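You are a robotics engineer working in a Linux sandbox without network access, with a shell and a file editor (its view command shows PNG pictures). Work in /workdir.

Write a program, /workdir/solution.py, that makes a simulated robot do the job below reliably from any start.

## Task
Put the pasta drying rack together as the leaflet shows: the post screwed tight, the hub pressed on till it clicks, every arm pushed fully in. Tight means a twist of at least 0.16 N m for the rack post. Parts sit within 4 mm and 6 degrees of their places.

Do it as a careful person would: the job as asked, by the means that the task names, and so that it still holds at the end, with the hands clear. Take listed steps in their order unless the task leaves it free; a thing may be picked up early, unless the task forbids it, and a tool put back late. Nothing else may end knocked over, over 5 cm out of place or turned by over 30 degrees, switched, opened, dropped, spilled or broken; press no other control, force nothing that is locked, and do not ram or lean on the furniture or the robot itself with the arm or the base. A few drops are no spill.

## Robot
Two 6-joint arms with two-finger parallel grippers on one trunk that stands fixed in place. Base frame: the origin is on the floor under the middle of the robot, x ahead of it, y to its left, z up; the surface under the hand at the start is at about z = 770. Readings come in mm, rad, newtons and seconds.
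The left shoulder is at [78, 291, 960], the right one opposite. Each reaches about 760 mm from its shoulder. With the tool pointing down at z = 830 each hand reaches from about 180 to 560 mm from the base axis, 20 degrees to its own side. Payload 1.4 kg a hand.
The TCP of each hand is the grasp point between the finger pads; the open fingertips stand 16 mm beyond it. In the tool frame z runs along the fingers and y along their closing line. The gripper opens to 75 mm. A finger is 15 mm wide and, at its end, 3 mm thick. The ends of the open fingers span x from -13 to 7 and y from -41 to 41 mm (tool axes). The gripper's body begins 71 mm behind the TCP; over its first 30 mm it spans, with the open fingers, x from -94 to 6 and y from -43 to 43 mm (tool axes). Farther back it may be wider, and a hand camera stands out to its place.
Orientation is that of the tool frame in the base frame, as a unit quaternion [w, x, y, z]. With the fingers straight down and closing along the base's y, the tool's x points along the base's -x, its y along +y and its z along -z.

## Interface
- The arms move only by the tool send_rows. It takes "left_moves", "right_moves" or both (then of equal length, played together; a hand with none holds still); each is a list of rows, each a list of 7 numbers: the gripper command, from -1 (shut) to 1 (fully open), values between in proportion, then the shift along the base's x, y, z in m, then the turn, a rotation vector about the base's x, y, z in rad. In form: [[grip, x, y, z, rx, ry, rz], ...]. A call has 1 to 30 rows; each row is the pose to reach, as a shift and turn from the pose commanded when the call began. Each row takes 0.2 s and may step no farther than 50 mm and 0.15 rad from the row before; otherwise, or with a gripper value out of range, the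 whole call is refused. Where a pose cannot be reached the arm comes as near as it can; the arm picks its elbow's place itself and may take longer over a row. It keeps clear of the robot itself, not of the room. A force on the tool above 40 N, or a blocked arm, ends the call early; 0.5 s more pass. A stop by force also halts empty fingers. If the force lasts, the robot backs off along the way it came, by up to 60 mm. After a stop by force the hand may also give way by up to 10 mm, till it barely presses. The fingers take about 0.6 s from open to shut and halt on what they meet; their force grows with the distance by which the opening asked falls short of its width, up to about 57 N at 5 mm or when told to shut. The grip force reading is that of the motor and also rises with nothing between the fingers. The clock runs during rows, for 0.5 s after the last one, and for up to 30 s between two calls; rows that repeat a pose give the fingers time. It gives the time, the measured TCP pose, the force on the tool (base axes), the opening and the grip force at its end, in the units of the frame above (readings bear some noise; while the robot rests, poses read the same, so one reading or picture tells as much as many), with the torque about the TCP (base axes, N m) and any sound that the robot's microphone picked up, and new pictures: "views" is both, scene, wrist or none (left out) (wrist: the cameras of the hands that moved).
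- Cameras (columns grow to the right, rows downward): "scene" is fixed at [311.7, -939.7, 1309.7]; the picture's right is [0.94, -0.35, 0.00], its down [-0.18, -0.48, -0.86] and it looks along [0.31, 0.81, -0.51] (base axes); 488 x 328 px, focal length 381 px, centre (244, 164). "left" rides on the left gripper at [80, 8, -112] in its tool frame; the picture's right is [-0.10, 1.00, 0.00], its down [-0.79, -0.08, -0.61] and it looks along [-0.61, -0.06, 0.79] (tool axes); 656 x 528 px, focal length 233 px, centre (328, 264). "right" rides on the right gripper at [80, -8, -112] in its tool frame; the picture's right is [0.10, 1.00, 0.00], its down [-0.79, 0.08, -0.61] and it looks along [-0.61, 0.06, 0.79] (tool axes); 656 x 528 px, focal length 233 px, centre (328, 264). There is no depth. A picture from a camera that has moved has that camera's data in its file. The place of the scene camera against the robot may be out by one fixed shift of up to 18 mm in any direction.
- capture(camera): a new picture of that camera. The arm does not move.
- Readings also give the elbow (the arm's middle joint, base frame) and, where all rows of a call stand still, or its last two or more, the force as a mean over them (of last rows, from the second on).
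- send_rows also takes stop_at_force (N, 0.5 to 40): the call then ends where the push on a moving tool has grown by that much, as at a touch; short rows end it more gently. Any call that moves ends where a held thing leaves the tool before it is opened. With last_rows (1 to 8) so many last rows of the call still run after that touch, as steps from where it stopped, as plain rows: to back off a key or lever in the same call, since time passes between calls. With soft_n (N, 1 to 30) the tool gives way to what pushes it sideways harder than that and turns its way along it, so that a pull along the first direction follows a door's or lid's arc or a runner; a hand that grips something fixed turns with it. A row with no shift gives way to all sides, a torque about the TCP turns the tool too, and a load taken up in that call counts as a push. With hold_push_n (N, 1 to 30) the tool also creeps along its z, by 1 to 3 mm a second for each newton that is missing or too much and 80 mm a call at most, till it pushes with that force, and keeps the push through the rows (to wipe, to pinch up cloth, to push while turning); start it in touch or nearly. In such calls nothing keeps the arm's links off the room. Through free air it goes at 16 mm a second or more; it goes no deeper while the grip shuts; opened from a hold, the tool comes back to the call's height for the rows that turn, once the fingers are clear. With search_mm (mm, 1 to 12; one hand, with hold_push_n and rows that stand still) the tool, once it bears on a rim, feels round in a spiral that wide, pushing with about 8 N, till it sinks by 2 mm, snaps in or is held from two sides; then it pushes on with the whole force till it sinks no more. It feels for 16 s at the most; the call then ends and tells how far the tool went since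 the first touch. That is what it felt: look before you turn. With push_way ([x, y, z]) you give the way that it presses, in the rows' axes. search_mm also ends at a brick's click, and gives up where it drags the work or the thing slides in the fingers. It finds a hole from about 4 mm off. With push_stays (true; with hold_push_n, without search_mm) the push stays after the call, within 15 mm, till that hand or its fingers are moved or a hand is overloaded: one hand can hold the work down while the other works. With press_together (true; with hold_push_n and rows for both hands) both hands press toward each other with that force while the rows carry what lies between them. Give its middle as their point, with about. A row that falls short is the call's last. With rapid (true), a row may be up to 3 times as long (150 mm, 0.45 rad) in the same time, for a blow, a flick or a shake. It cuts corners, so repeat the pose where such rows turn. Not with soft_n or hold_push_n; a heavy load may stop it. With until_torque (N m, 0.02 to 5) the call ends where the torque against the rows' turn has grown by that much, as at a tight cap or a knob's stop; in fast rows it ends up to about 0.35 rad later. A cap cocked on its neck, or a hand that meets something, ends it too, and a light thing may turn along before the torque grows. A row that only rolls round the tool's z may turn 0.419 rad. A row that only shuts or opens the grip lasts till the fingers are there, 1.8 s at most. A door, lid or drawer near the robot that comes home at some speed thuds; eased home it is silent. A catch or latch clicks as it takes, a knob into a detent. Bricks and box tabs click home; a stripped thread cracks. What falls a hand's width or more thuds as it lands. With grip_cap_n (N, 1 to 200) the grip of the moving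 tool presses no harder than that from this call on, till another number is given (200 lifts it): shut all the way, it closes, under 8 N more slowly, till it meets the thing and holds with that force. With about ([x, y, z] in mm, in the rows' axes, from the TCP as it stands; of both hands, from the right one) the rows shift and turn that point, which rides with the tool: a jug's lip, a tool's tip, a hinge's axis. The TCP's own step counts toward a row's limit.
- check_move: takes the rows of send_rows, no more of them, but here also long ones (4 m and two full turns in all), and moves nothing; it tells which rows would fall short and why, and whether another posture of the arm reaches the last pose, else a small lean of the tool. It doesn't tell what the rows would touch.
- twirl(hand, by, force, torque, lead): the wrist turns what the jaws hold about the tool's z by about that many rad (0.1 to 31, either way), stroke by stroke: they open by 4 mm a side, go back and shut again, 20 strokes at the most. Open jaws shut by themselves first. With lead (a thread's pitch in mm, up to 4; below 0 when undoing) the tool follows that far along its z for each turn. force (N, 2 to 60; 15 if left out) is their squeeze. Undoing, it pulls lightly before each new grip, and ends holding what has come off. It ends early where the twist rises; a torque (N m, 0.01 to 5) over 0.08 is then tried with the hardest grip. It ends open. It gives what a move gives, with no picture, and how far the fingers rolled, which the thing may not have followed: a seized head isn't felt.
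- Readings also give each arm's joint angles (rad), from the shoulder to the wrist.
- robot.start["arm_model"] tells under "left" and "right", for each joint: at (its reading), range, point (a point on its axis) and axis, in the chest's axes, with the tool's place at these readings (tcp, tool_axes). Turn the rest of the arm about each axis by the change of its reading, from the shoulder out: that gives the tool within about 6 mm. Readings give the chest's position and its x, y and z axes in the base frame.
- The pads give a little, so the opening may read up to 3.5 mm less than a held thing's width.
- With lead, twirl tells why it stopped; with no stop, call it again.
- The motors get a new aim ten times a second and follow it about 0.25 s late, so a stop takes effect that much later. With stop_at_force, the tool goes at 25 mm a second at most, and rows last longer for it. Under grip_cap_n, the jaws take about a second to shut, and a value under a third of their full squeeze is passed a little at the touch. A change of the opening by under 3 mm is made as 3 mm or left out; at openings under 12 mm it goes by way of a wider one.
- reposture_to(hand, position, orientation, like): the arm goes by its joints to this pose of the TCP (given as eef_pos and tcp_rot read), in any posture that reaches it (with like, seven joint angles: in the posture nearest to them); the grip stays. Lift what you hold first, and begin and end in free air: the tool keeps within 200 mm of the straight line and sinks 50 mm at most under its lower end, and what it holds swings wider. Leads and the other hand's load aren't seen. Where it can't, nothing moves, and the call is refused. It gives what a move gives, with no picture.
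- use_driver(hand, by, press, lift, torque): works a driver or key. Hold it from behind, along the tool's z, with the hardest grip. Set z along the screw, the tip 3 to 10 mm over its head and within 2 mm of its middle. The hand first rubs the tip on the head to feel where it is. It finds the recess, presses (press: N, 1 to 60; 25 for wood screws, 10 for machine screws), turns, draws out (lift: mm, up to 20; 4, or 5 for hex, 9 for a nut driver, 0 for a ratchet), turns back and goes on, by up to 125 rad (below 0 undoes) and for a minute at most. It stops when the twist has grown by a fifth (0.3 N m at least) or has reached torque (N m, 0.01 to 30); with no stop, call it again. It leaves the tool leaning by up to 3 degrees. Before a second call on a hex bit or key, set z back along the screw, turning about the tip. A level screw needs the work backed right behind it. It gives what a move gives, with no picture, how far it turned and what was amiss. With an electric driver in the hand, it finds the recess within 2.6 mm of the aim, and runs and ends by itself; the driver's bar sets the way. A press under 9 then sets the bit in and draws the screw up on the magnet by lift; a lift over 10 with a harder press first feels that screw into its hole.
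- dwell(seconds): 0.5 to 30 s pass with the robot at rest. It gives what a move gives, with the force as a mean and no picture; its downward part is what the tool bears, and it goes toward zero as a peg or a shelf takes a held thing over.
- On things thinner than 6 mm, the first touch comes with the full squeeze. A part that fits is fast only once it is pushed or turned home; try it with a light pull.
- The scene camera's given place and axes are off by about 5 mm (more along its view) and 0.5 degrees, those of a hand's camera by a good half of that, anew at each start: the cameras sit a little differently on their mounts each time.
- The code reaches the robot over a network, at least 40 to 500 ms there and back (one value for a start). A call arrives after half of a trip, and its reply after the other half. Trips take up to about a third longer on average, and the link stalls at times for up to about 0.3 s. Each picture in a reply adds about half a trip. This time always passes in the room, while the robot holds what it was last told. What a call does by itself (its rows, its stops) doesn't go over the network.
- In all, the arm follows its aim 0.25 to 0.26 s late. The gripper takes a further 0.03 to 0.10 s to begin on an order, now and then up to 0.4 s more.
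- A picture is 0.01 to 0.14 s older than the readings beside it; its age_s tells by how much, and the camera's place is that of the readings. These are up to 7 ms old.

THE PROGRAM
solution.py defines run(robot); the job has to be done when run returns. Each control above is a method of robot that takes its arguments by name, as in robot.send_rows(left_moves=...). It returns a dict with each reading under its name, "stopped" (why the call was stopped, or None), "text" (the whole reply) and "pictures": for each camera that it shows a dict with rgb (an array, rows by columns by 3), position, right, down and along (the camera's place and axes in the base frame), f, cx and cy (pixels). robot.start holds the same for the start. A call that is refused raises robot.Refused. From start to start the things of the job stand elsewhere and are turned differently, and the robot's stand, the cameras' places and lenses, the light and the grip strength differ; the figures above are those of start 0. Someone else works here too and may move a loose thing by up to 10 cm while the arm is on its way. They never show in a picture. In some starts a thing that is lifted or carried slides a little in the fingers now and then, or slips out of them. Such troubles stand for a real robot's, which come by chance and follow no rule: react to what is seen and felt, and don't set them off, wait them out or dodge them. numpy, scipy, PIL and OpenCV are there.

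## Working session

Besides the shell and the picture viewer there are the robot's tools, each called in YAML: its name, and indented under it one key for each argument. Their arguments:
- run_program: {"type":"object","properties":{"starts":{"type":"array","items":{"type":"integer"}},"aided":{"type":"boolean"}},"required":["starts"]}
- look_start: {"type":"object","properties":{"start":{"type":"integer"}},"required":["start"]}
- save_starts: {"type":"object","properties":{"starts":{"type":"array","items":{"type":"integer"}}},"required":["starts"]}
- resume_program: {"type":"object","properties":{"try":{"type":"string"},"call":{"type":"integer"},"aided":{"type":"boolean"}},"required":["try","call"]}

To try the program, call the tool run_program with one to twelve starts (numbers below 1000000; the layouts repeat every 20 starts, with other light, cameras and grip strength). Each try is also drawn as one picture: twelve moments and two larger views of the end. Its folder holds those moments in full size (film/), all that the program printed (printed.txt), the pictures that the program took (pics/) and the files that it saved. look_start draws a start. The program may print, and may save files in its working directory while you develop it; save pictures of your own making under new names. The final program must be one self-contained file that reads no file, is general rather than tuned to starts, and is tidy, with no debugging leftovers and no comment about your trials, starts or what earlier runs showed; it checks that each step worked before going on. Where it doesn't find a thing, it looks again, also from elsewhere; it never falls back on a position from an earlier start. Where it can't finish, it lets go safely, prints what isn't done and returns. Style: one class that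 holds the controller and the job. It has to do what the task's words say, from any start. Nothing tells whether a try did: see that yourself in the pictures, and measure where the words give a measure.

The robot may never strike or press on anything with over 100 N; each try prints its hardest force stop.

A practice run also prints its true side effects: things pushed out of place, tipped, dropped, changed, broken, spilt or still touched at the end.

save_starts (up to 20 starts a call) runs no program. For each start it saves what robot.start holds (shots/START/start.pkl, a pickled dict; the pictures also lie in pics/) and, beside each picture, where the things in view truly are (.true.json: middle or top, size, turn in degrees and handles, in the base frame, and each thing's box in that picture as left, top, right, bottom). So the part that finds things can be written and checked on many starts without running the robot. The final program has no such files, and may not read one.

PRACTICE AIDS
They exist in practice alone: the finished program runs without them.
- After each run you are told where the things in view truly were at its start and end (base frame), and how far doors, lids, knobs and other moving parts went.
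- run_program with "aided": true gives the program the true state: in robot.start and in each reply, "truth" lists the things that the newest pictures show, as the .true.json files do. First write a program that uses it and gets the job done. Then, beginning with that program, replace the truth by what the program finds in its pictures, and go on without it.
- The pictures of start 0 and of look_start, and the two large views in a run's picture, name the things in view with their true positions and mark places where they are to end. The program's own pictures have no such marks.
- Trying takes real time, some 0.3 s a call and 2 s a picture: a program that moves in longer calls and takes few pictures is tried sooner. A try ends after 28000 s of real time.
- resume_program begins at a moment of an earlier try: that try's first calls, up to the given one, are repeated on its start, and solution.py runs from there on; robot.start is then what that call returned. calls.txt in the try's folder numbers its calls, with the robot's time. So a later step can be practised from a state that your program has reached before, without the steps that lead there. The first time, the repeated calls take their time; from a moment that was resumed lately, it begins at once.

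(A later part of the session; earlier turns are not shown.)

View /workdir/tmp/scenes0.png

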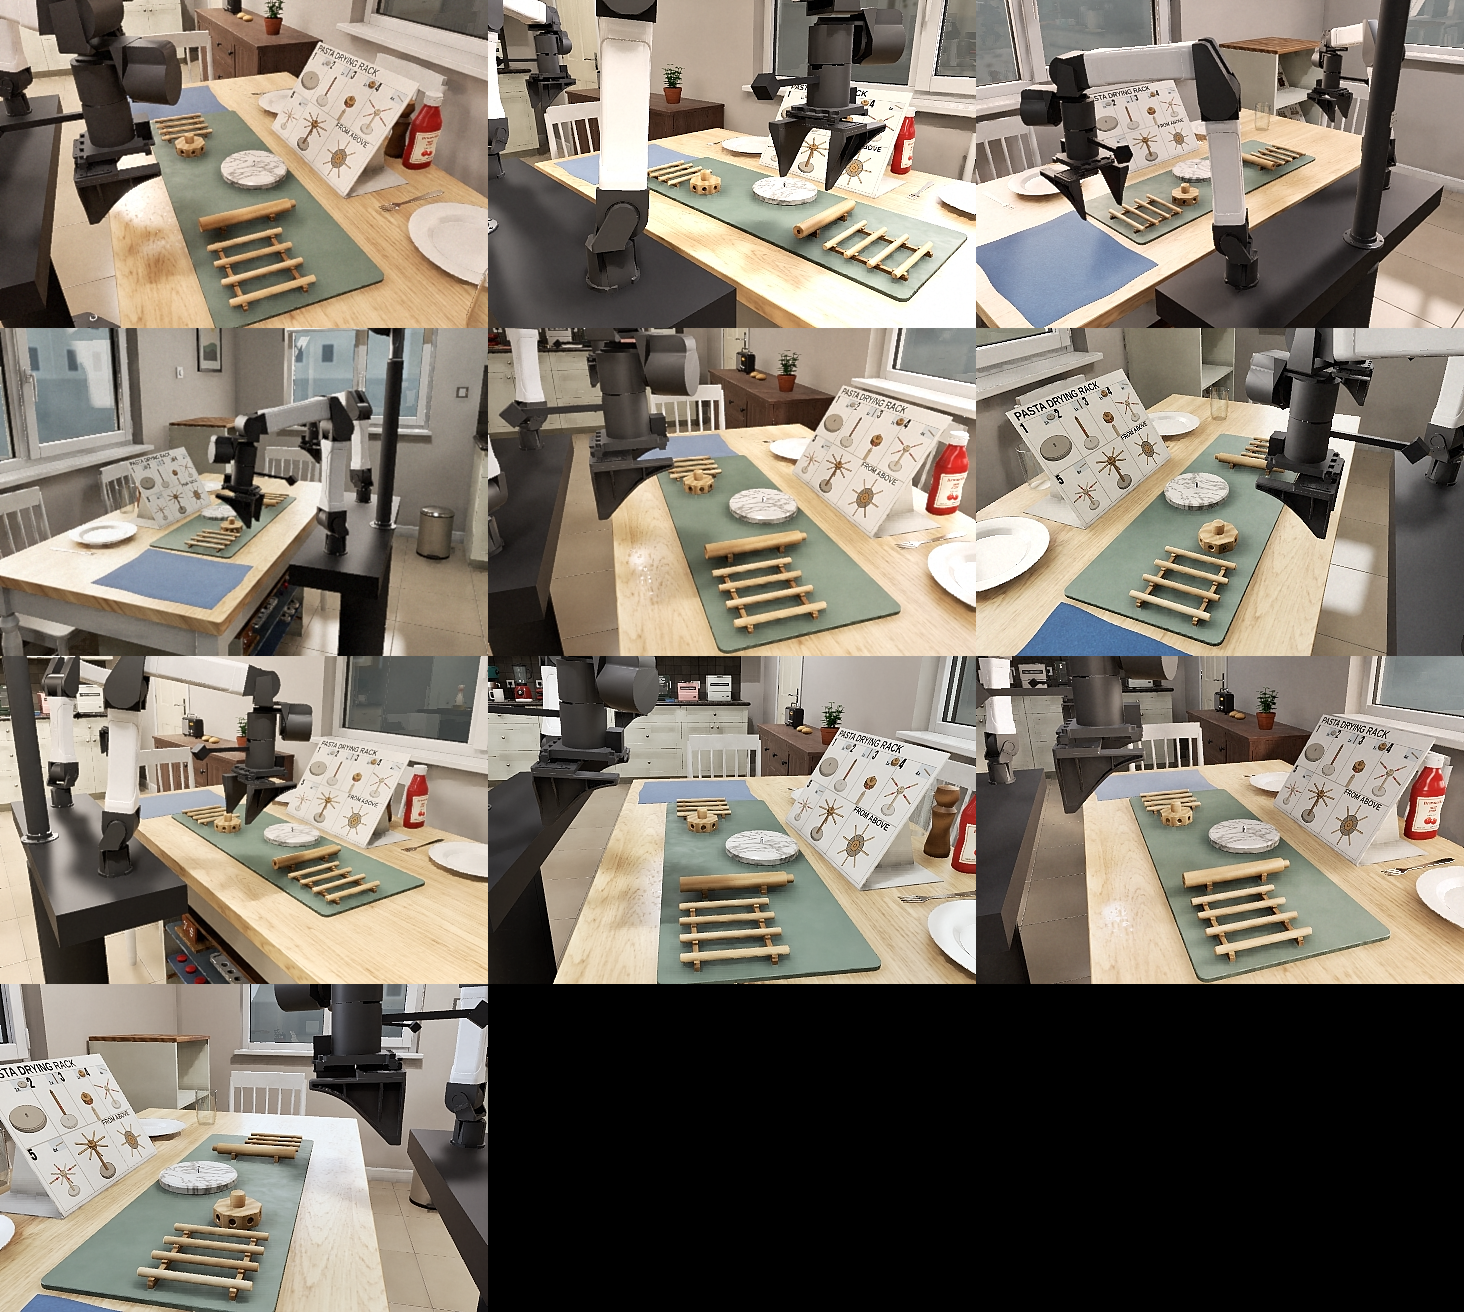

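View /workdir/tmp/scenes1.png

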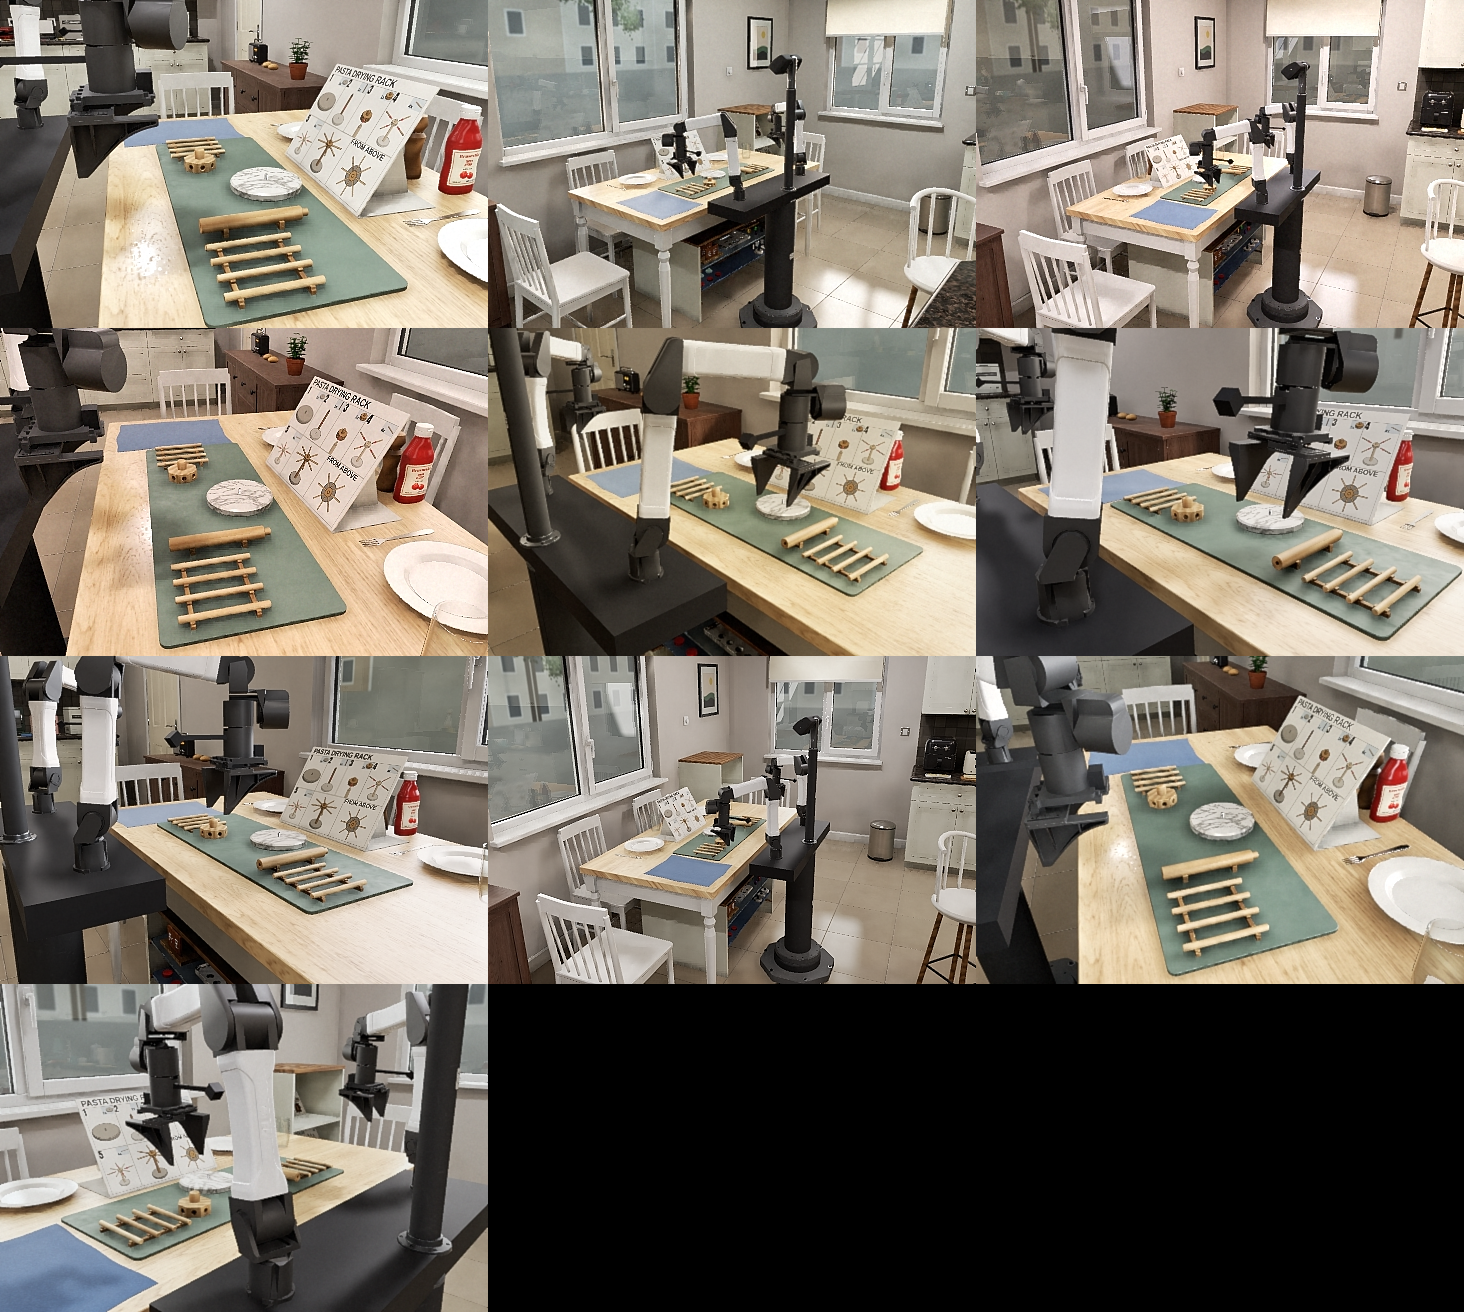

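View /workdir/tmp/leaf.png

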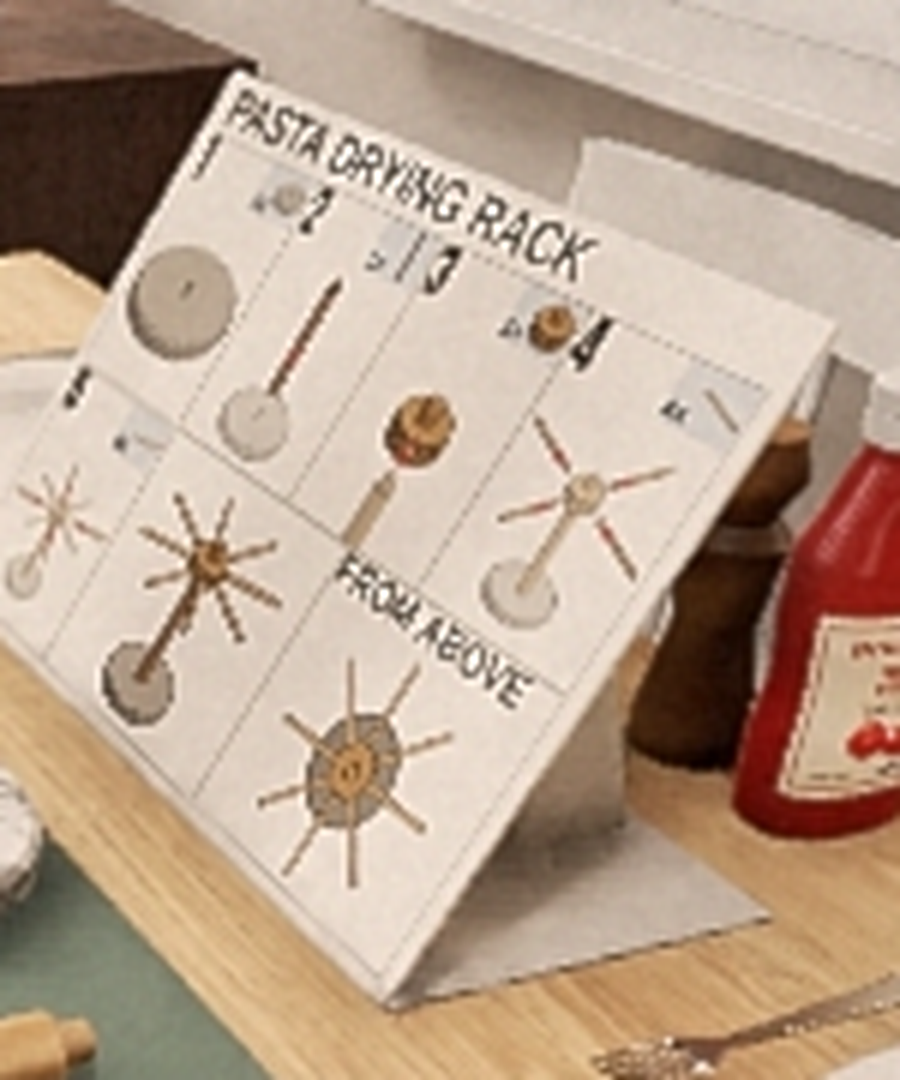

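```bash
cd /workdir; cat > kin.py <<'E'
import numpy as np,pickle
from scipy.spatial.transform import Rotation as Rot
def rv(v): return Rot.from_rotvec(v).as_matrix()
def q2m(q): return Rot.from_quat([q[1],q[2],q[3],q[0]]).as_matrix()
IDX=[0,1,3,4,5,6]
class Arm:
    def __init__(s,m,chest=(0,0,960)):
        s.at=np.array(m['at'])[IDX]; s.rng=np.array(m['range'])[IDX]
        s.pt=np.array(m['point'])[IDX]+chest; s.ax=np.array(m['axis'])[IDX]; s.ax/=np.linalg.norm(s.ax,axis=1)[:,None]
        s.tcp=np.array(m['tcp'])+chest; s.R0=Rot.from_matrix(np.array(m['tool_axes']).T).as_matrix()
    def fk(s,q,full=False):
        R=np.eye(3);t=np.zeros(3);P=[];A=[]
        for i in range(6):
            P.append(R@s.pt[i]+t);A.append(R@s.ax[i])
            r=rv(s.ax[i]*(q[i]-s.at[i])); t=R@(s.pt[i]-r@s.pt[i])+t; R=R@r
        p=R@s.tcp+t
        if full: return p,R@s.R0,np.array(P),np.array(A)
        return p,R@s.R0
    def ik(s,p,R,q0=None,it=60):
        q=s.at.copy() if q0 is None else np.array(q0,float)
        for k in range(it):
            pp,RR,P,A=s.fk(q,True)
            e=np.r_[p-pp,200*Rot.from_matrix(R@RR.T).as_rotvec()]
            if np.linalg.norm(e)<0.05:break
            J=np.r_[np.cross(A,pp-P).T,200*A.T]
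            d=np.linalg.solve(J.T@J+100*np.eye(6),J.T@e); d*=min(1,0.3/abs(d).max())
            q=np.clip(q+d,s.rng[:,0],s.rng[:,1])
        return q,np.linalg.norm(e)
def load(i=0):
    s=pickle.load(open(f'/workdir/shots/{i}/start.pkl','rb'))
    return {h:Arm(s['arm_model'][h]) for h in('left','right')}
E
python3 -c "
from kin import *
np.set_printoptions(precision=2,suppress=True)
A=load()
for h in A:
    a=A[h]
    for q in ([0,0,np.pi/2,0,np.pi/2,0],[0,0,0,0,np.pi/2,0]):
        p,R,P,X=a.fk(q,True);print(h,q,p);print(R);print(P);print(X)
import pickle
from PIL import Image
# base centre from scene 0 / 4
for i,(u,v) in [(0,(254,166))]:
    c=pickle.load(open(f'shots/{i}/start.pkl','rb'))['pictures']['scene']
    d=c['along']+c['right']*(u-c['cx'])/c['f']+c['down']*(v-c['cy'])/c['f']
    print(c['position']+d*(795-c['position'][2])/d[2])
"
```

```text
left [0, 0, 1.5707963267948966, 0, 1.5707963267948966, 0] [ 565.39  300.05 1239.98]
[[-0. -0.  1.]
 [-0.  1.  0.]
 [-1. -0. -0.]]
[[  60.    300.    919.1 ]
 [  79.99  300.03  960.  ]
 [  80.02  300.03 1224.03]
 [ 325.04  299.97 1284.02]
 [ 399.07  299.98 1323.48]
 [ 434.35  299.97 1283.97]]
[[ 0.  0. -1.]
 [-0.  1.  0.]
 [-0.  1. -0.]
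 [-0.  1. -0.]
 [ 0. -0.  1.]
 [-1. -0.  0.]]
left [0, 0, 0, 0, 1.5707963267948966, 0] [  64.08  300.01 1709.4 ]
[[ 1. -0.  0.]
 [ 0.  1.  0.]
 [-0. -0.  1.]]
[[  60.    300.    919.1 ]
 [  79.99  300.03  960.  ]
 [  80.02  300.03 1224.03]
 [  20.04  299.95 1469.06]
 [ -19.43  299.95 1543.08]
 [  20.09  299.94 1578.36]]
[[ 0.  0. -1.]
 [-0.  1.  0.]
 [-0.  1. -0.]
 [-0.  1. -0.]
 [-1. -0.  0.]
 [-0. -0. -1.]]
right [0, 0, 1.5707963267948966, 0, 1.5707963267948966, 0] [ 565.29 -300.06 1239.99]
[[-0.  0.  1.]
 [-0.  1. -0.]
 [-1. -0. -0.]]
[[  60.   -300.    919.1 ]
 [  79.97 -299.98  960.  ]
 [  80.01 -300.   1224.02]
 [ 324.98 -300.02 1284.02]
 [ 399.02 -299.99 1323.58]
 [ 434.29 -300.   1283.98]]
[[ 0.  0.  1.]
 [ 0.  1.  0.]
 [ 0.  1. -0.]
 [ 0.  1. -0.]
 [-0. -0. -1.]
 [ 1. -0. -0.]]
right [0, 0, 0, 0, 1.5707963267948966, 0] [  64.04 -300.05 1709.3 ]
[[ 1.  0.  0.]
 [-0.  1. -0.]
 [-0.  0.  1.]]
[[  60.   -300.    919.1 ]
 [  79.97 -299.98  960.  ]
 [  80.01 -300.   1224.02]
 [  20.01 -300.01 1468.99]
 [ -19.55 -299.98 1543.04]
 [  20.05 -299.99 1578.31]]
[[ 0.  0.  1.]
 [ 0.  1.  0.]
 [ 0.  1. -0.]
 [ 0.  1. -0.]
 [ 1. -0. -0.]
 [ 0. -0.  1.]]
[ 641.56 -143.79  795.  ]
```

```bash
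cd /workdir; python3 -c "
from PIL import Image
im=Image.new('RGB',(1400,1000))
im.paste(Image.open('shots/9/pics/000_scene.png').crop((130,130,330,320)).resize((700,665),Image.LANCZOS),(0,0))
im.paste(Image.open('shots/7/pics/000_scene.png').crop((160,130,360,320)).resize((700,665),Image.LANCZOS),(700,0))
im.paste(Image.open('shots/15/pics/000_scene.png').crop((140,150,440,290)).resize((718,335),Image.LANCZOS),(0,665))
im.paste(Image.open('shots/15/pics/000_scene.png').crop((180,0,420,200)).resize((402,335),Image.LANCZOS),(800,665))
im.save('tmp/a.png')"
```

```text
(no output)
```

View /workdir/tmp/a.png

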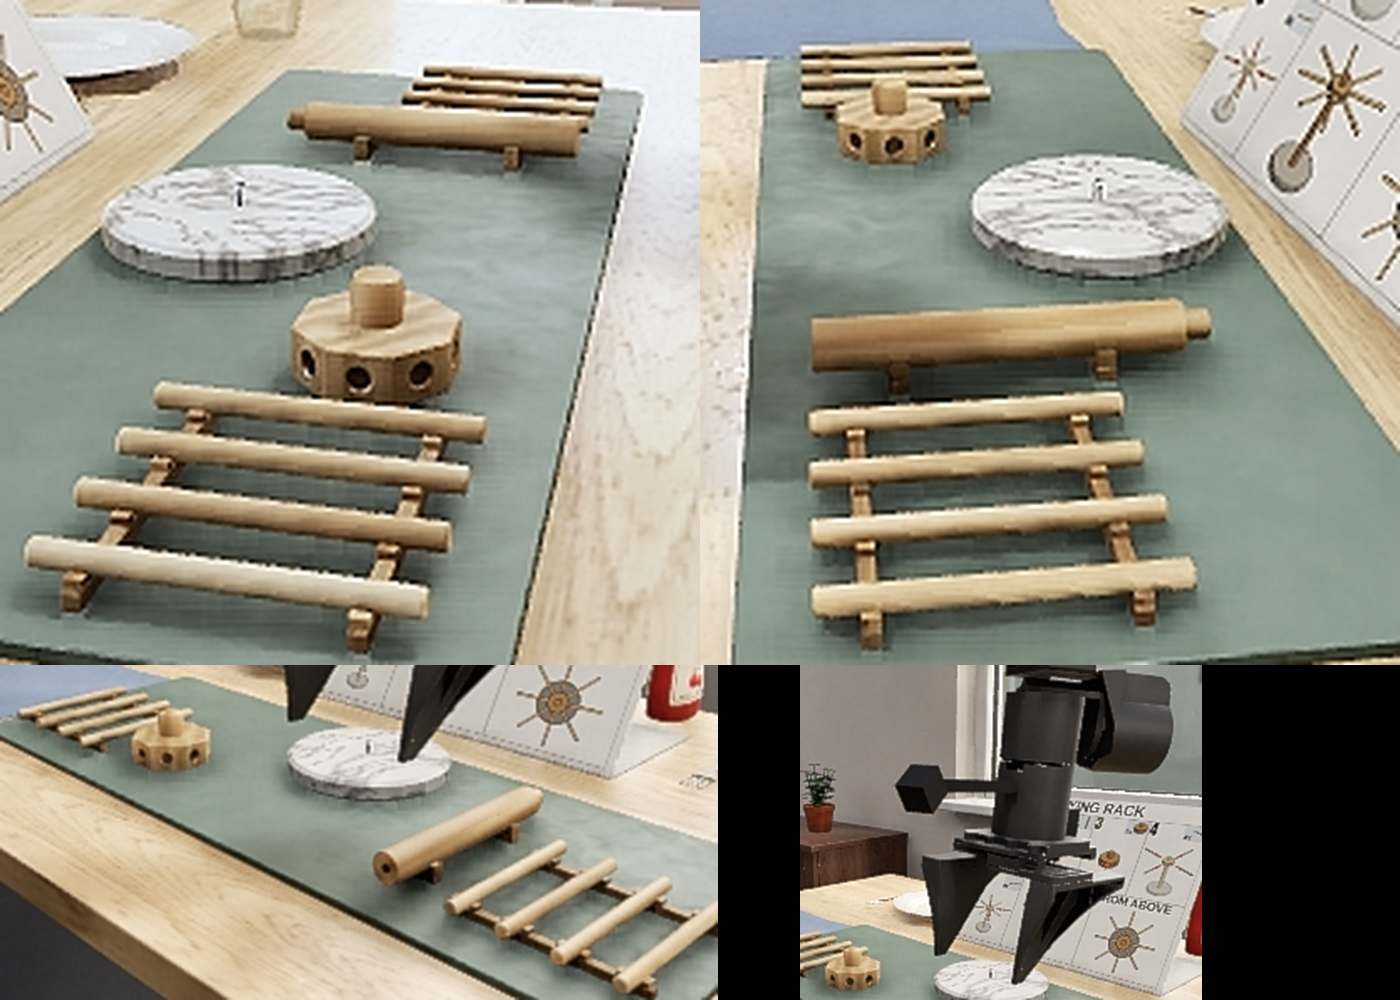

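```bash
cd /workdir; cat > solution.py <<'E'
import numpy as np, os, pickle, sys, time
from scipy.spatial.transform import Rotation as Rot
np.set_printoptions(precision=3,suppress=True,linewidth=200)
def rv(v): return Rot.from_rotvec(v).as_matrix()
def q2m(q): return Rot.from_quat([q[1],q[2],q[3],q[0]]).as_matrix()
def lg(R): return Rot.from_matrix(R).as_rotvec()
DOWN=np.diag([-1.,1,-1])
def ori(yaw,pitch,roll=0):
    return rv([0,0,np.radians(yaw)])@rv([0,np.radians(pitch-90),0])@DOWN@rv([0,0,np.radians(roll)])
class B:
    def __init__(s,r):
        s.r=r; s.o=r.start; s.cmd={h:s.pose(h) for h in('left','right')}; s.g={'left':1,'right':1}; s.n=0
    def pose(s,h): return np.array(s.o[h+'_eef_pos']),q2m(s.o[h+'_tcp_rot'])
    def go(s,h,p,R,**k):
        p0,R0=s.cmd[h]; d=np.array(p)-p0; w=lg(R@R0.T)
        n=int(max(np.linalg.norm(d)/30,np.linalg.norm(w)/0.12))+1
        rows=[[s.g[h],*(d*i/n/1000),*(w*i/n)] for i in range(1,n+1)]
        s.o=s.r.send_rows(**{h+'_moves':rows},**k); s.cmd[h]=(np.array(p,float),R)
        pp,RR=s.pose(h)
        print(h,'t',s.o['t'],'err',pp-p,np.degrees(lg(RR@R.T)),'F',s.o[h+'_wrist_force'],s.o['stopped'],s.o[h+'_joint angles'])
        if s.o.get('pictures'):
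            pickle.dump(s.o,open(f'o{s.n:03d}.pkl','wb')); s.n+=1
def run(robot):
    print(os.getcwd(),os.listdir('.'),os.path.exists('/workdir/kin.py'),sys.version, os.cpu_count())
    print([x for x in dir(robot) if not x.startswith('_')])
    b=B(robot)
    b.go('right',[420,-400,1000],ori(0,90),views='wrist'); print(b.o['text']); print(b.o.keys())
    b.go('right',[480,-400,920],ori(0,90),views='wrist')
    b.go('right',[520,-330,900],ori(0,90),views='wrist')
    b.go('right',[560,-170,900],ori(10,80),views='wrist')
    b.go('right',[600,-150,860],ori(15,70),views='wrist')
    b.go('right',[680,-140,950],ori(15,50),views='wrist')
    b.go('right',[500,-200,950],ori(15,70))
    b.go('right',[400,-330,860],ori(0,75),views='wrist')
    b.go('right',[400,-400,1000],ori(0,75))
    b.go('left',[450,100,950],ori(-20,90),views='wrist')
    b.go('left',[470,50,880],ori(-25,90),views='wrist')
    b.go('left',[440,60,830],ori(-25,70),views='both')
    b.go('left',[440,100,950],ori(-25,70))
    b.go('left',[500,170,880],ori(0,90),views='wrist')
    b.go('left',[400,300,1000],ori(0,90))
E
```

```text
(no output)
```

run_program:
  starts: [0]
  aided: true

```text
start 0: the program ran to its end; ended at 29 s after 15 calls; force stops 0; side effects: none; picture: runs/002_start0/film.png
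truly, at the start (base frame, mm): rack arm middle [520.0, 109.0, 793.0], turned -90.0 degrees; rack arm middle [520.0, -391.0, 793.0], turned -90.0 degrees; rack arm middle [520.0, 154.0, 793.0], turned -90.0 degrees; rack arm middle [520.0, -436.0, 793.0], turned -90.0 degrees; rack arm middle [520.0, 199.0, 793.0], turned -90.0 degrees; rack arm middle [520.0, -481.0, 793.0], turned -90.0 degrees; rack arm middle [520.0, 244.0, 793.0], turned -90.0 degrees; rack arm middle [520.0, -526.0, 793.0], turned -90.0 degrees; rack post middle [553.0, -327.0, 801.0], turned -90.0 degrees; rack hub middle [510.0, 32.0, 806.0], turned -90.0 degrees
truly, at the end (base frame, mm): rack arm middle [520.0, 109.0, 793.0], turned -90.0 degrees; rack arm middle [520.0, -391.0, 793.0], turned -90.0 degrees; rack arm middle [520.0, 154.0, 793.0], turned -90.0 degrees; rack arm middle [520.0, -436.0, 793.0], turned -90.0 degrees; rack arm middle [520.0, 199.0, 793.0], turned -90.0 degrees; rack arm middle [520.0, -481.0, 793.0], turned -90.0 degrees; rack arm middle [520.0, 244.0, 793.0], turned -90.0 degrees; rack arm middle [520.0, -526.0, 793.0], turned -90.0 degrees; rack post middle [553.0, -327.0, 801.0], turned -90.0 degrees; rack hub middle [510.0, 32.0, 806.0], turned -90.0 degrees; tea towel middle [514.0, 450.0, 771.0], its own corners [[719.0, 292.0, 771.0], [721.0, 593.0, 771.0], [318.0, 602.0, 771.0], [316.0, 300.0, 771.0]], 100% lying open; green work board middle [570.0, -140.0, 783.0], turned -90.0 degrees; pasta rack foot middle [638.0, -140.0, 796.0], turned -90.0 degrees
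truly, parts that move: pepper mill top turns from 0 (shut) to 360 (open) degrees: -0 at the start, -0 to -0 on the way, -0 at the end; tomato ketchup bottle flip lid turns from 0 (shut) to 150 (open) degrees: -0 at the start, -0 to -0 on the way, -0 at the end
ht joints allow a turn about the tool's z of: [2.443, -1.745]
chest position: [0.2, 0.0, 959.8]
chest axes: [[1.0, 0.0, 0.0], [0.0, 1.0, 0.0], [0.0, 0.0, 1.0]]
dict_keys(['stopped', 'text', 't', 'left_eef_pos', 'left_tcp_rot', 'left_wrist_force', 'left_ft_torque', 'left_finger_gap', 'left_grip_force', 'left_joint angles', 'left_elbow', 'right_eef_pos', 'right_tcp_rot', 'right_wrist_force', 'right_ft_torque', 'right_finger_gap', 'right_grip_force', 'right_joint angles', 'right_elbow', 'right hand out of reach, approached as far as the arm can', "right joints allow a turn about the tool's z of", 'chest position', 'chest axes', 'truth', 'pictures'])
right t 3.7 err [-25.4  -8.2   0.4] [-0.344  0.802  0.229] F [-9.3, 1.1, -2.3] None [-0.239, 0.764, 0.0, 1.011, 1.381, 1.58, -0.243]
right t 5.2 err [-14.7  -6.7   1.5] [-0.344 -1.604  1.146] F [-9.1, 1.2, -1.5] None [-0.072, 0.939, 0.0, 0.766, 1.408, 1.576, -0.093]
right t 7.4 err [-17.7  -1.8   6.7] [ 0.799 -1.339  0.656] F [-9.1, -2.8, -1.7] None [0.255, 1.058, 0.0, 0.506, 1.379, 1.573, 0.068]
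right t 8.9 err [-21.8  -8.5   6.4] [ 0.217  0.555 -1.424] F [2.4, 0.1, 1.5] None [0.265, 1.03, 0.0, 0.733, 1.037, 1.574, 0.028]
right t 10.8 err [-23.9  -3.4  14.8] [ 0.463 -1.526 -0.591] F [-0.6, 0.1, 1.3] None [0.257, 1.122, 0.0, 0.284, 1.009, 1.574, 0.005]
right t 13.1 err [-10.7  -1.5 -10.3] [-0.358 -0.471 -0.731] F [5.8, 3.5, 1.2] None [0.229, 0.497, 0.0, 1.361, 0.927, 1.571, -0.023]
right t 15.3 err [-24.5  -6.4  -9.3] [-0.661  2.37  -1.127] F [3.3, 0.3, -1.0] None [-0.106, 0.253, 0.0, 2.056, 0.611, 1.564, -0.089]
right t 17.4 err [-12.4  -8.   -8.5] [-1.244 -1.212 -1.088] F [-1.9, 1.1, -1.8] None [-0.311, 0.182, 0.0, 1.571, 1.112, 1.511, -0.284]
left t 19.3 err [-34.1  10.   15.8] [-1.003 -0.405  4.826] F [-9.7, 4.4, -4.6] None [0.464, 0.728, 0.0, 0.885, 1.513, 1.559, 0.199]
left t 20.8 err [-38.2  16.3  18.4] [0.049 1.281 4.831] F [-7.8, 4.2, -2.7] None [0.538, 0.956, 0.0, 0.754, 1.45, 1.559, 0.187]
left t 22.3 err [-45.2  22.2   5.3] [0.87  5.347 3.507] F [4.5, -1.4, -1.5] None [0.567, 0.527, 0.0, 1.733, 0.625, 1.597, 0.192]
left t 24.4 err [-29.4   8.6   2.3] [-1.261  0.127  4.291] F [-0.7, -0.9, -1.7] None [0.496, 0.328, 0.0, 1.55, 0.908, 1.597, 0.133]
left t 26.1 err [-27.   13.2  14.8] [ 0.115 -2.52   2.062] F [-7.4, 2.6, -2.7] None [0.251, 0.799, 0.0, 1.04, 1.26, 1.585, 0.288]
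left t 28.4 err [-22.8  11.    9.4] [ 0.688 -1.146  5.044] F [4.4, -0.2, 2.0] None [-0.035, 0.337, 0.0, 1.309, 1.475, 1.583, 0.052]
```

```bash
cd /workdir; ls -R runs/002_start0 . | head -120; head -c 3500 runs/002_start0/printed.txt; cat runs/002_start0/calls.txt | head -20
```

```text
.:
kin.py
pics
runs
shots
solution.py
start0
tmp

./pics:

./runs:
002_start0

./runs/002_start0:
calls.txt
film
film.png
o000.pkl
o001.pkl
o002.pkl
o003.pkl
o004.pkl
o005.pkl
o006.pkl
o007.pkl
o008.pkl
o009.pkl
o010.pkl
pics
printed.txt
solution.py

./runs/002_start0/film:
00_0s.png
01_5s.png
02_5s.png
03_11s.png
04_11s.png
05_17s.png
06_17s.png
07_22s.png
08_22s.png
09_28s.png
10_28s.png
11_29s.png

./runs/002_start0/pics:
000_left.json
000_left.png
000_right.json
000_right.png
000_scene.json
000_scene.png
001_right.json
001_right.png
002_right.json
002_right.png
003_right.json
003_right.png
005_right.json
005_right.png
006_right.json
006_right.png
007_right.json
007_right.png
010_right.json
010_right.png
013_left.json
013_left.png
014_left.json
014_left.png
015_left.json
015_left.png
015_scene.json
015_scene.png
017_left.json
017_left.png

./shots:
0
1
10
11
12
13
14
15
16
17
18
19
2
3
4
5
6
7
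8
9

./shots/0:
pics
start.pkl

./shots/0/pics:
000_left.json
000_left.png
000_left.true.json
000_right.json
000_right.png
000_right.true.json
000_scene.json
000_scene.png
000_scene.true.json

./shots/1:
pics
start.pkl

/workdir/runs/002_start0 ['.link', 'solution.py', 'printed.txt', 'pics'] True 3.13.15 (main, Aug  5 2026, 12:25:43) [GCC 15.3.0] 2
['Refused', 'start']
right t 1.9 err [-17.2  -9.1   1.2] [-0.917 -1.146  0.458] F [-8.0, 1.6, -4.5] None [-0.271, 0.51, 0.0, 1.094, 1.513, 1.58, -0.279]
t: 1.9
left_eef_pos: [292.1, 160.6, 1028.6]
left_tcp_rot: [-0.001, 0.006, 1.0, -0.008]
left_wrist_force: [0.0, 1.0, -0.1]
left_ft_torque: [0.01, 0.0, -0.02]
left_finger_gap: 74.9
left_grip_force: 0.0
left_joint angles: [0.463, 0.154, 0.0, 1.466, 1.517, 1.557, 0.45]
left_elbow: [113.9, 272.9, 1220.9]
right_eef_pos: [402.8, -409.1, 1001.2]
right_tcp_rot: [0.01, -0.004, 1.0, -0.008]
right_wrist_force: [-8.0, 1.6, -4.5]
right_ft_torque: [-0.03, -0.03, 0.04]
right_finger_gap: 74.9
right_grip_force: 0.2
right_joint angles: [-0.271, 0.51, 0.0, 1.094, 1.513, 1.58, -0.279]
right_elbow: [204.1, -339.9, 1189.9]
right hand out of reach, approached as far as the arm can: row 6 (row 6: joint 4 at its end (1 is at the shoulder); short by 19.0 mm and 0.0 rad)
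right joints allow a turn about the tool's z of: [2.443, -1.745]
chest position: [0.2, 0.0, 959.8]
chest axes: [[1.0, 0.0, 0.0], [0.0, 1.0, 0.0], [0.0, 0.0, 1.0]]
dict_keys(['stopped', 'text', 't', 'left_eef_pos', 'left_tcp_rot', 'left_wrist_force', 'left_ft_torque', 'left_finger_gap', 'left_grip_force', 'left_joint angles', 'left_elbow', 'right_eef_pos', 'right_tcp_rot', 'right_wrist_force', 'right_ft_torque', 'right_finger_gap', 'right_grip_force', 'right_joint angles', 'right_elbow', 'right hand out of reach, approached as far as the arm can', "right joints allow a turn about the tool's z of", 'chest position', 'chest axes', 'truth', 'pictures'])
right t 3.7 err [-25.4  -8.2   0.4] [-0.344  0.802  0.229] F [-9.3, 1.1, -2.3] None [-0.239, 0.764, 0.0, 1.011, 1.381, 1.58, -0.243]
right t 5.2 err [-14.7  -6.7   1.5] [-0.344 -1.604  1.146] F [-9.1, 1.2, -1.5] None [-0.072, 0.939, 0.0, 0.766, 1.408, 1.576, -0.093]
right t 7.4 err [-17.7  -1.8   6.7] [ 0.799 -1.339  0.656] F [-9.1, -2.8, -1.7] None [0.255, 1.058, 0.0, 0.506, 1.379, 1.573, 0.068]
right t 8.9 err [-21.8  -8.5   6.4] [ 0.217  0.555 -1.424] F [2.4, 0.1, 1.5] None [0.265, 1.03, 0.0, 0.733, 1.037, 1.574, 0.028]
right t 10.8 err [-23.9  -3.4  14.8] [ 0.463 -1.526 -0.591] F [-0.6, 0.1, 1.3] None [0.257, 1.122, 0.0, 0.284, 1.009, 1.574, 0.005]
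right t 13.1 err [-10.7  -1.5 -10.3] [-0.358 -0.471 -0.731] F [5.8, 3.5, 1.2] None [0.229, 0.497, 0.0, 1.361, 0.927, 1.571, -0.023]
right t 15.3 err [-24.5  -6.4  -9.3] [-0.661  2.37  -1.127] F [3.3, 0.3, -1.0] None [-0.106, 0.253, 0.0, 2.056, 0.611, 1.564, -0.089]
right t 17.4 err [-12.4  -8.   -8.5] [-1.244 -1.212 -1.088] F [-1.9, 1.1, -1.8] None [-0.311, 0.182, 0.0, 1.571, 1.112, 1.511, -0.284]
left t 19.3 err [-34.1  10.   15.8] [-1.003 -0.405  4.826] F [-9.7, 4.4, -4.6] None [0.464, 0.728, 0.0, 0.885, 1.513, 1.559, 0.199]
left t 20.8 err [-38.2  16.3  18.4] [0.049 1.281 4.831] F [-7.8, 4.2, -2.7] None [0.538, 0.956, 0.0, 0.754, 1.45, 1.559, 0.187]
left t 22.3 err [-45.2  22.2   5.3] [0.87  5.347 3.507] F [4.5, -1.4, -1.5] None [0.567, 0.527, 0.0, 1.733, 0.625, 1.597, 0.192]
left t 24.4 err [-29.4   8.6   2.3] [-1.261  0.127  4.291] F [-0.7, -0.9, -1.7] None [0.496, 0.328, 0.0, 1.55, 0.908, 1.597, 0.133]
left t 26.1 err [-27.   13.2  14.8] [ 0.115 -2.52   2.062] F [-7.4, 2.6, -2.7] None [0.251, 0.799, 0.0, 1.04, 1.26, 1.585, 0.288]
left t 28.4 err [-22.8  11.    9.4] [ 0.688 -1.146  5.044] F [4.4, -0.2, 2.0] None [-0.035,1 1.9 s send_rows
2 3.7 s send_rows
3 5.2 s send_rows
4 7.4 s send_rows
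5 8.9 s send_rows
6 10.8 s send_rows
7 13.1 s send_rows
8 15.3 s send_rows
9 17.4 s send_rows
10 19.3 s send_rows
11 20.8 s send_rows
12 22.3 s send_rows
13 24.4 s send_rows
14 26.1 s send_rows
15 28.4 s send_rows
```

View /workdir/runs/002_start0/film.png

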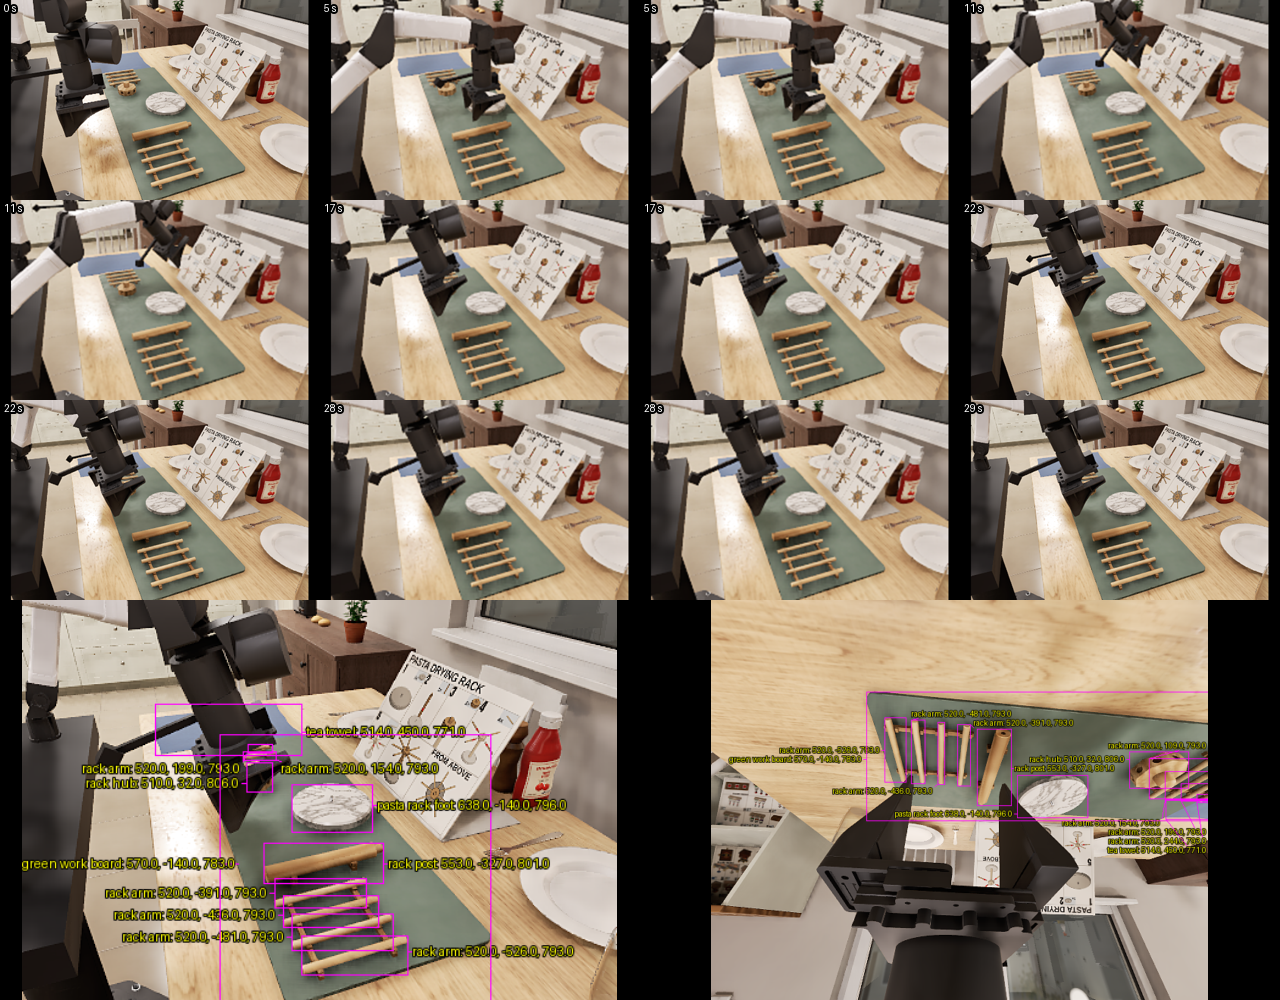

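```bash
cd /workdir; python3 -c "
import pickle
seen=set()
for i in range(11):
    o=pickle.load(open(f'runs/002_start0/o{i:03d}.pkl','rb'))
    T=o['truth']
    T=T if isinstance(T,list) else T.get('things',T)
    for t in T:
        if t['name'] not in seen: seen.add(t['name']);print(t)
print(o['text'])
from PIL import Image
im=Image.new('RGB',(656*2,528*2))
for j,n in enumerate(['002_right','003_right','006_right','007_right']): im.paste(Image.open(f'runs/002_start0/pics/{n}.png'),((j%2)*656,(j//2)*528))
im.save('tmp/a.png')
for j,n in enumerate(['010_right','014_left','015_left','017_left']): im.paste(Image.open(f'runs/002_start0/pics/{n}.png'),((j%2)*656,(j//2)*528))
im.save('tmp/b.png')
"
```

```text
{'name': 'rack arm', 'centre': [520.0, 109.0, 793.0], 'size': [12.0, 12.0, 155.0], 'yaw': -90.0, 'tilt': 90, 'foot_top_z': [786.0, 800.0]}
{'name': 'rack post', 'centre': [553.0, -327.0, 801.0], 'size': [28.0, 28.0, 215.0], 'yaw': -90.0, 'tilt': 90, 'foot_top_z': [785.0, 817.0]}
{'name': 'rack hub', 'centre': [510.0, 32.0, 806.0], 'size': [80.0, 80.0, 55.0], 'yaw': -90.0, 'tilt': 0, 'foot_top_z': [779.0, 834.0]}
{'name': 'green work board', 'centre': [570.0, -140.0, 783.0], 'size': [840.0, 320.0, 26.0], 'yaw': -90.0, 'tilt': 0, 'foot_top_z': [770.0, 796.0]}
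{'name': 'pasta rack foot', 'centre': [638.0, -140.0, 796.0], 'size': [170.0, 170.0, 34.0], 'yaw': -90.0, 'tilt': 0, 'foot_top_z': [779.0, 813.0]}
{'name': 'fork', 'centre': [945.0, -380.0, 773.0], 'size': [190.0, 24.0, 6.0], 'yaw': -177.0, 'tilt': 0, 'foot_top_z': [770.0, 776.0]}
{'name': 'pasta rack leaflet', 'centre': [892.0, -106.0, 903.0], 'size': [420.0, 193.0, 265.0], 'yaw': -90.0, 'tilt': 0, 'foot_top_z': [770.0, 1035.0]}
{'name': 'pepper mill top', 'centre': [1059.0, -176.0, 914.0], 'handles': [[1059.0, -176.0, 913.0]], 'moves': 'turns', 'axis': [0.0, 0.0, 1.0], 'pivot': [1059.0, -176.0, 890.0], 'now': -0.0, 'shut_open': [0.0, 360.0]}
{'name': 'tomato ketchup bottle flip lid', 'centre': [1070.0, -250.0, 970.0], 'handles': [[1070.0, -272.0, 967.0]], 'moves': 'turns', 'axis': [-1.0, 0.0, 0.0], 'pivot': [1070.0, -230.0, 967.0], 'now': -0.0, 'shut_open': [0.0, 150.0]}
{'name': 'tea towel', 'centre': [514.0, 450.0, 771.0], 'corners': [[318.0, 602.0, 771.0], [316.0, 300.0, 771.0], [719.0, 292.0, 771.0], [721.0, 593.0, 771.0]], 'top_z': 771.0, 'own_corners': [[719.0, 292.0, 771.0], [721.0, 593.0, 771.0], [318.0, 602.0, 771.0], [316.0, 300.0, 771.0]], 'lies_open': 1.0}
t: 26.1
left_eef_pos: [473.0, 183.2, 894.8]
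left_tcp_rot: [0.022, -0.018, 1.0, 0.001]
left_wrist_force: [-7.4, 2.6, -2.7]
left_ft_torque: [0.0, -0.02, -0.08]
left_finger_gap: 74.9
left_grip_force: 0.1
left_joint angles: [0.251, 0.799, 0.0, 1.04, 1.26, 1.585, 0.288]
left_elbow: [263.0, 248.0, 1144.0]
right_eef_pos: [381.6, -405.7, 991.7]
right_tcp_rot: [0.13, 0.006, 0.992, -0.007]
right_wrist_force: [-1.4, 1.0, -1.7]
right_ft_torque: [-0.04, -0.02, -0.06]
right_finger_gap: 74.9
right_grip_force: 0.0
right_joint angles: [-0.312, 0.182, 0.0, 1.567, 1.141, 1.506, -0.291]
right_elbow: [124.0, -321.0, 1219.9]
left joints allow a turn about the tool's z of: [2.443, -1.745]
chest position: [0.2, 0.0, 959.8]
chest axes: [[1.0, 0.0, -0.0001], [0.0, 1.0, 0.0], [0.0001, 0.0, 1.0]]
```

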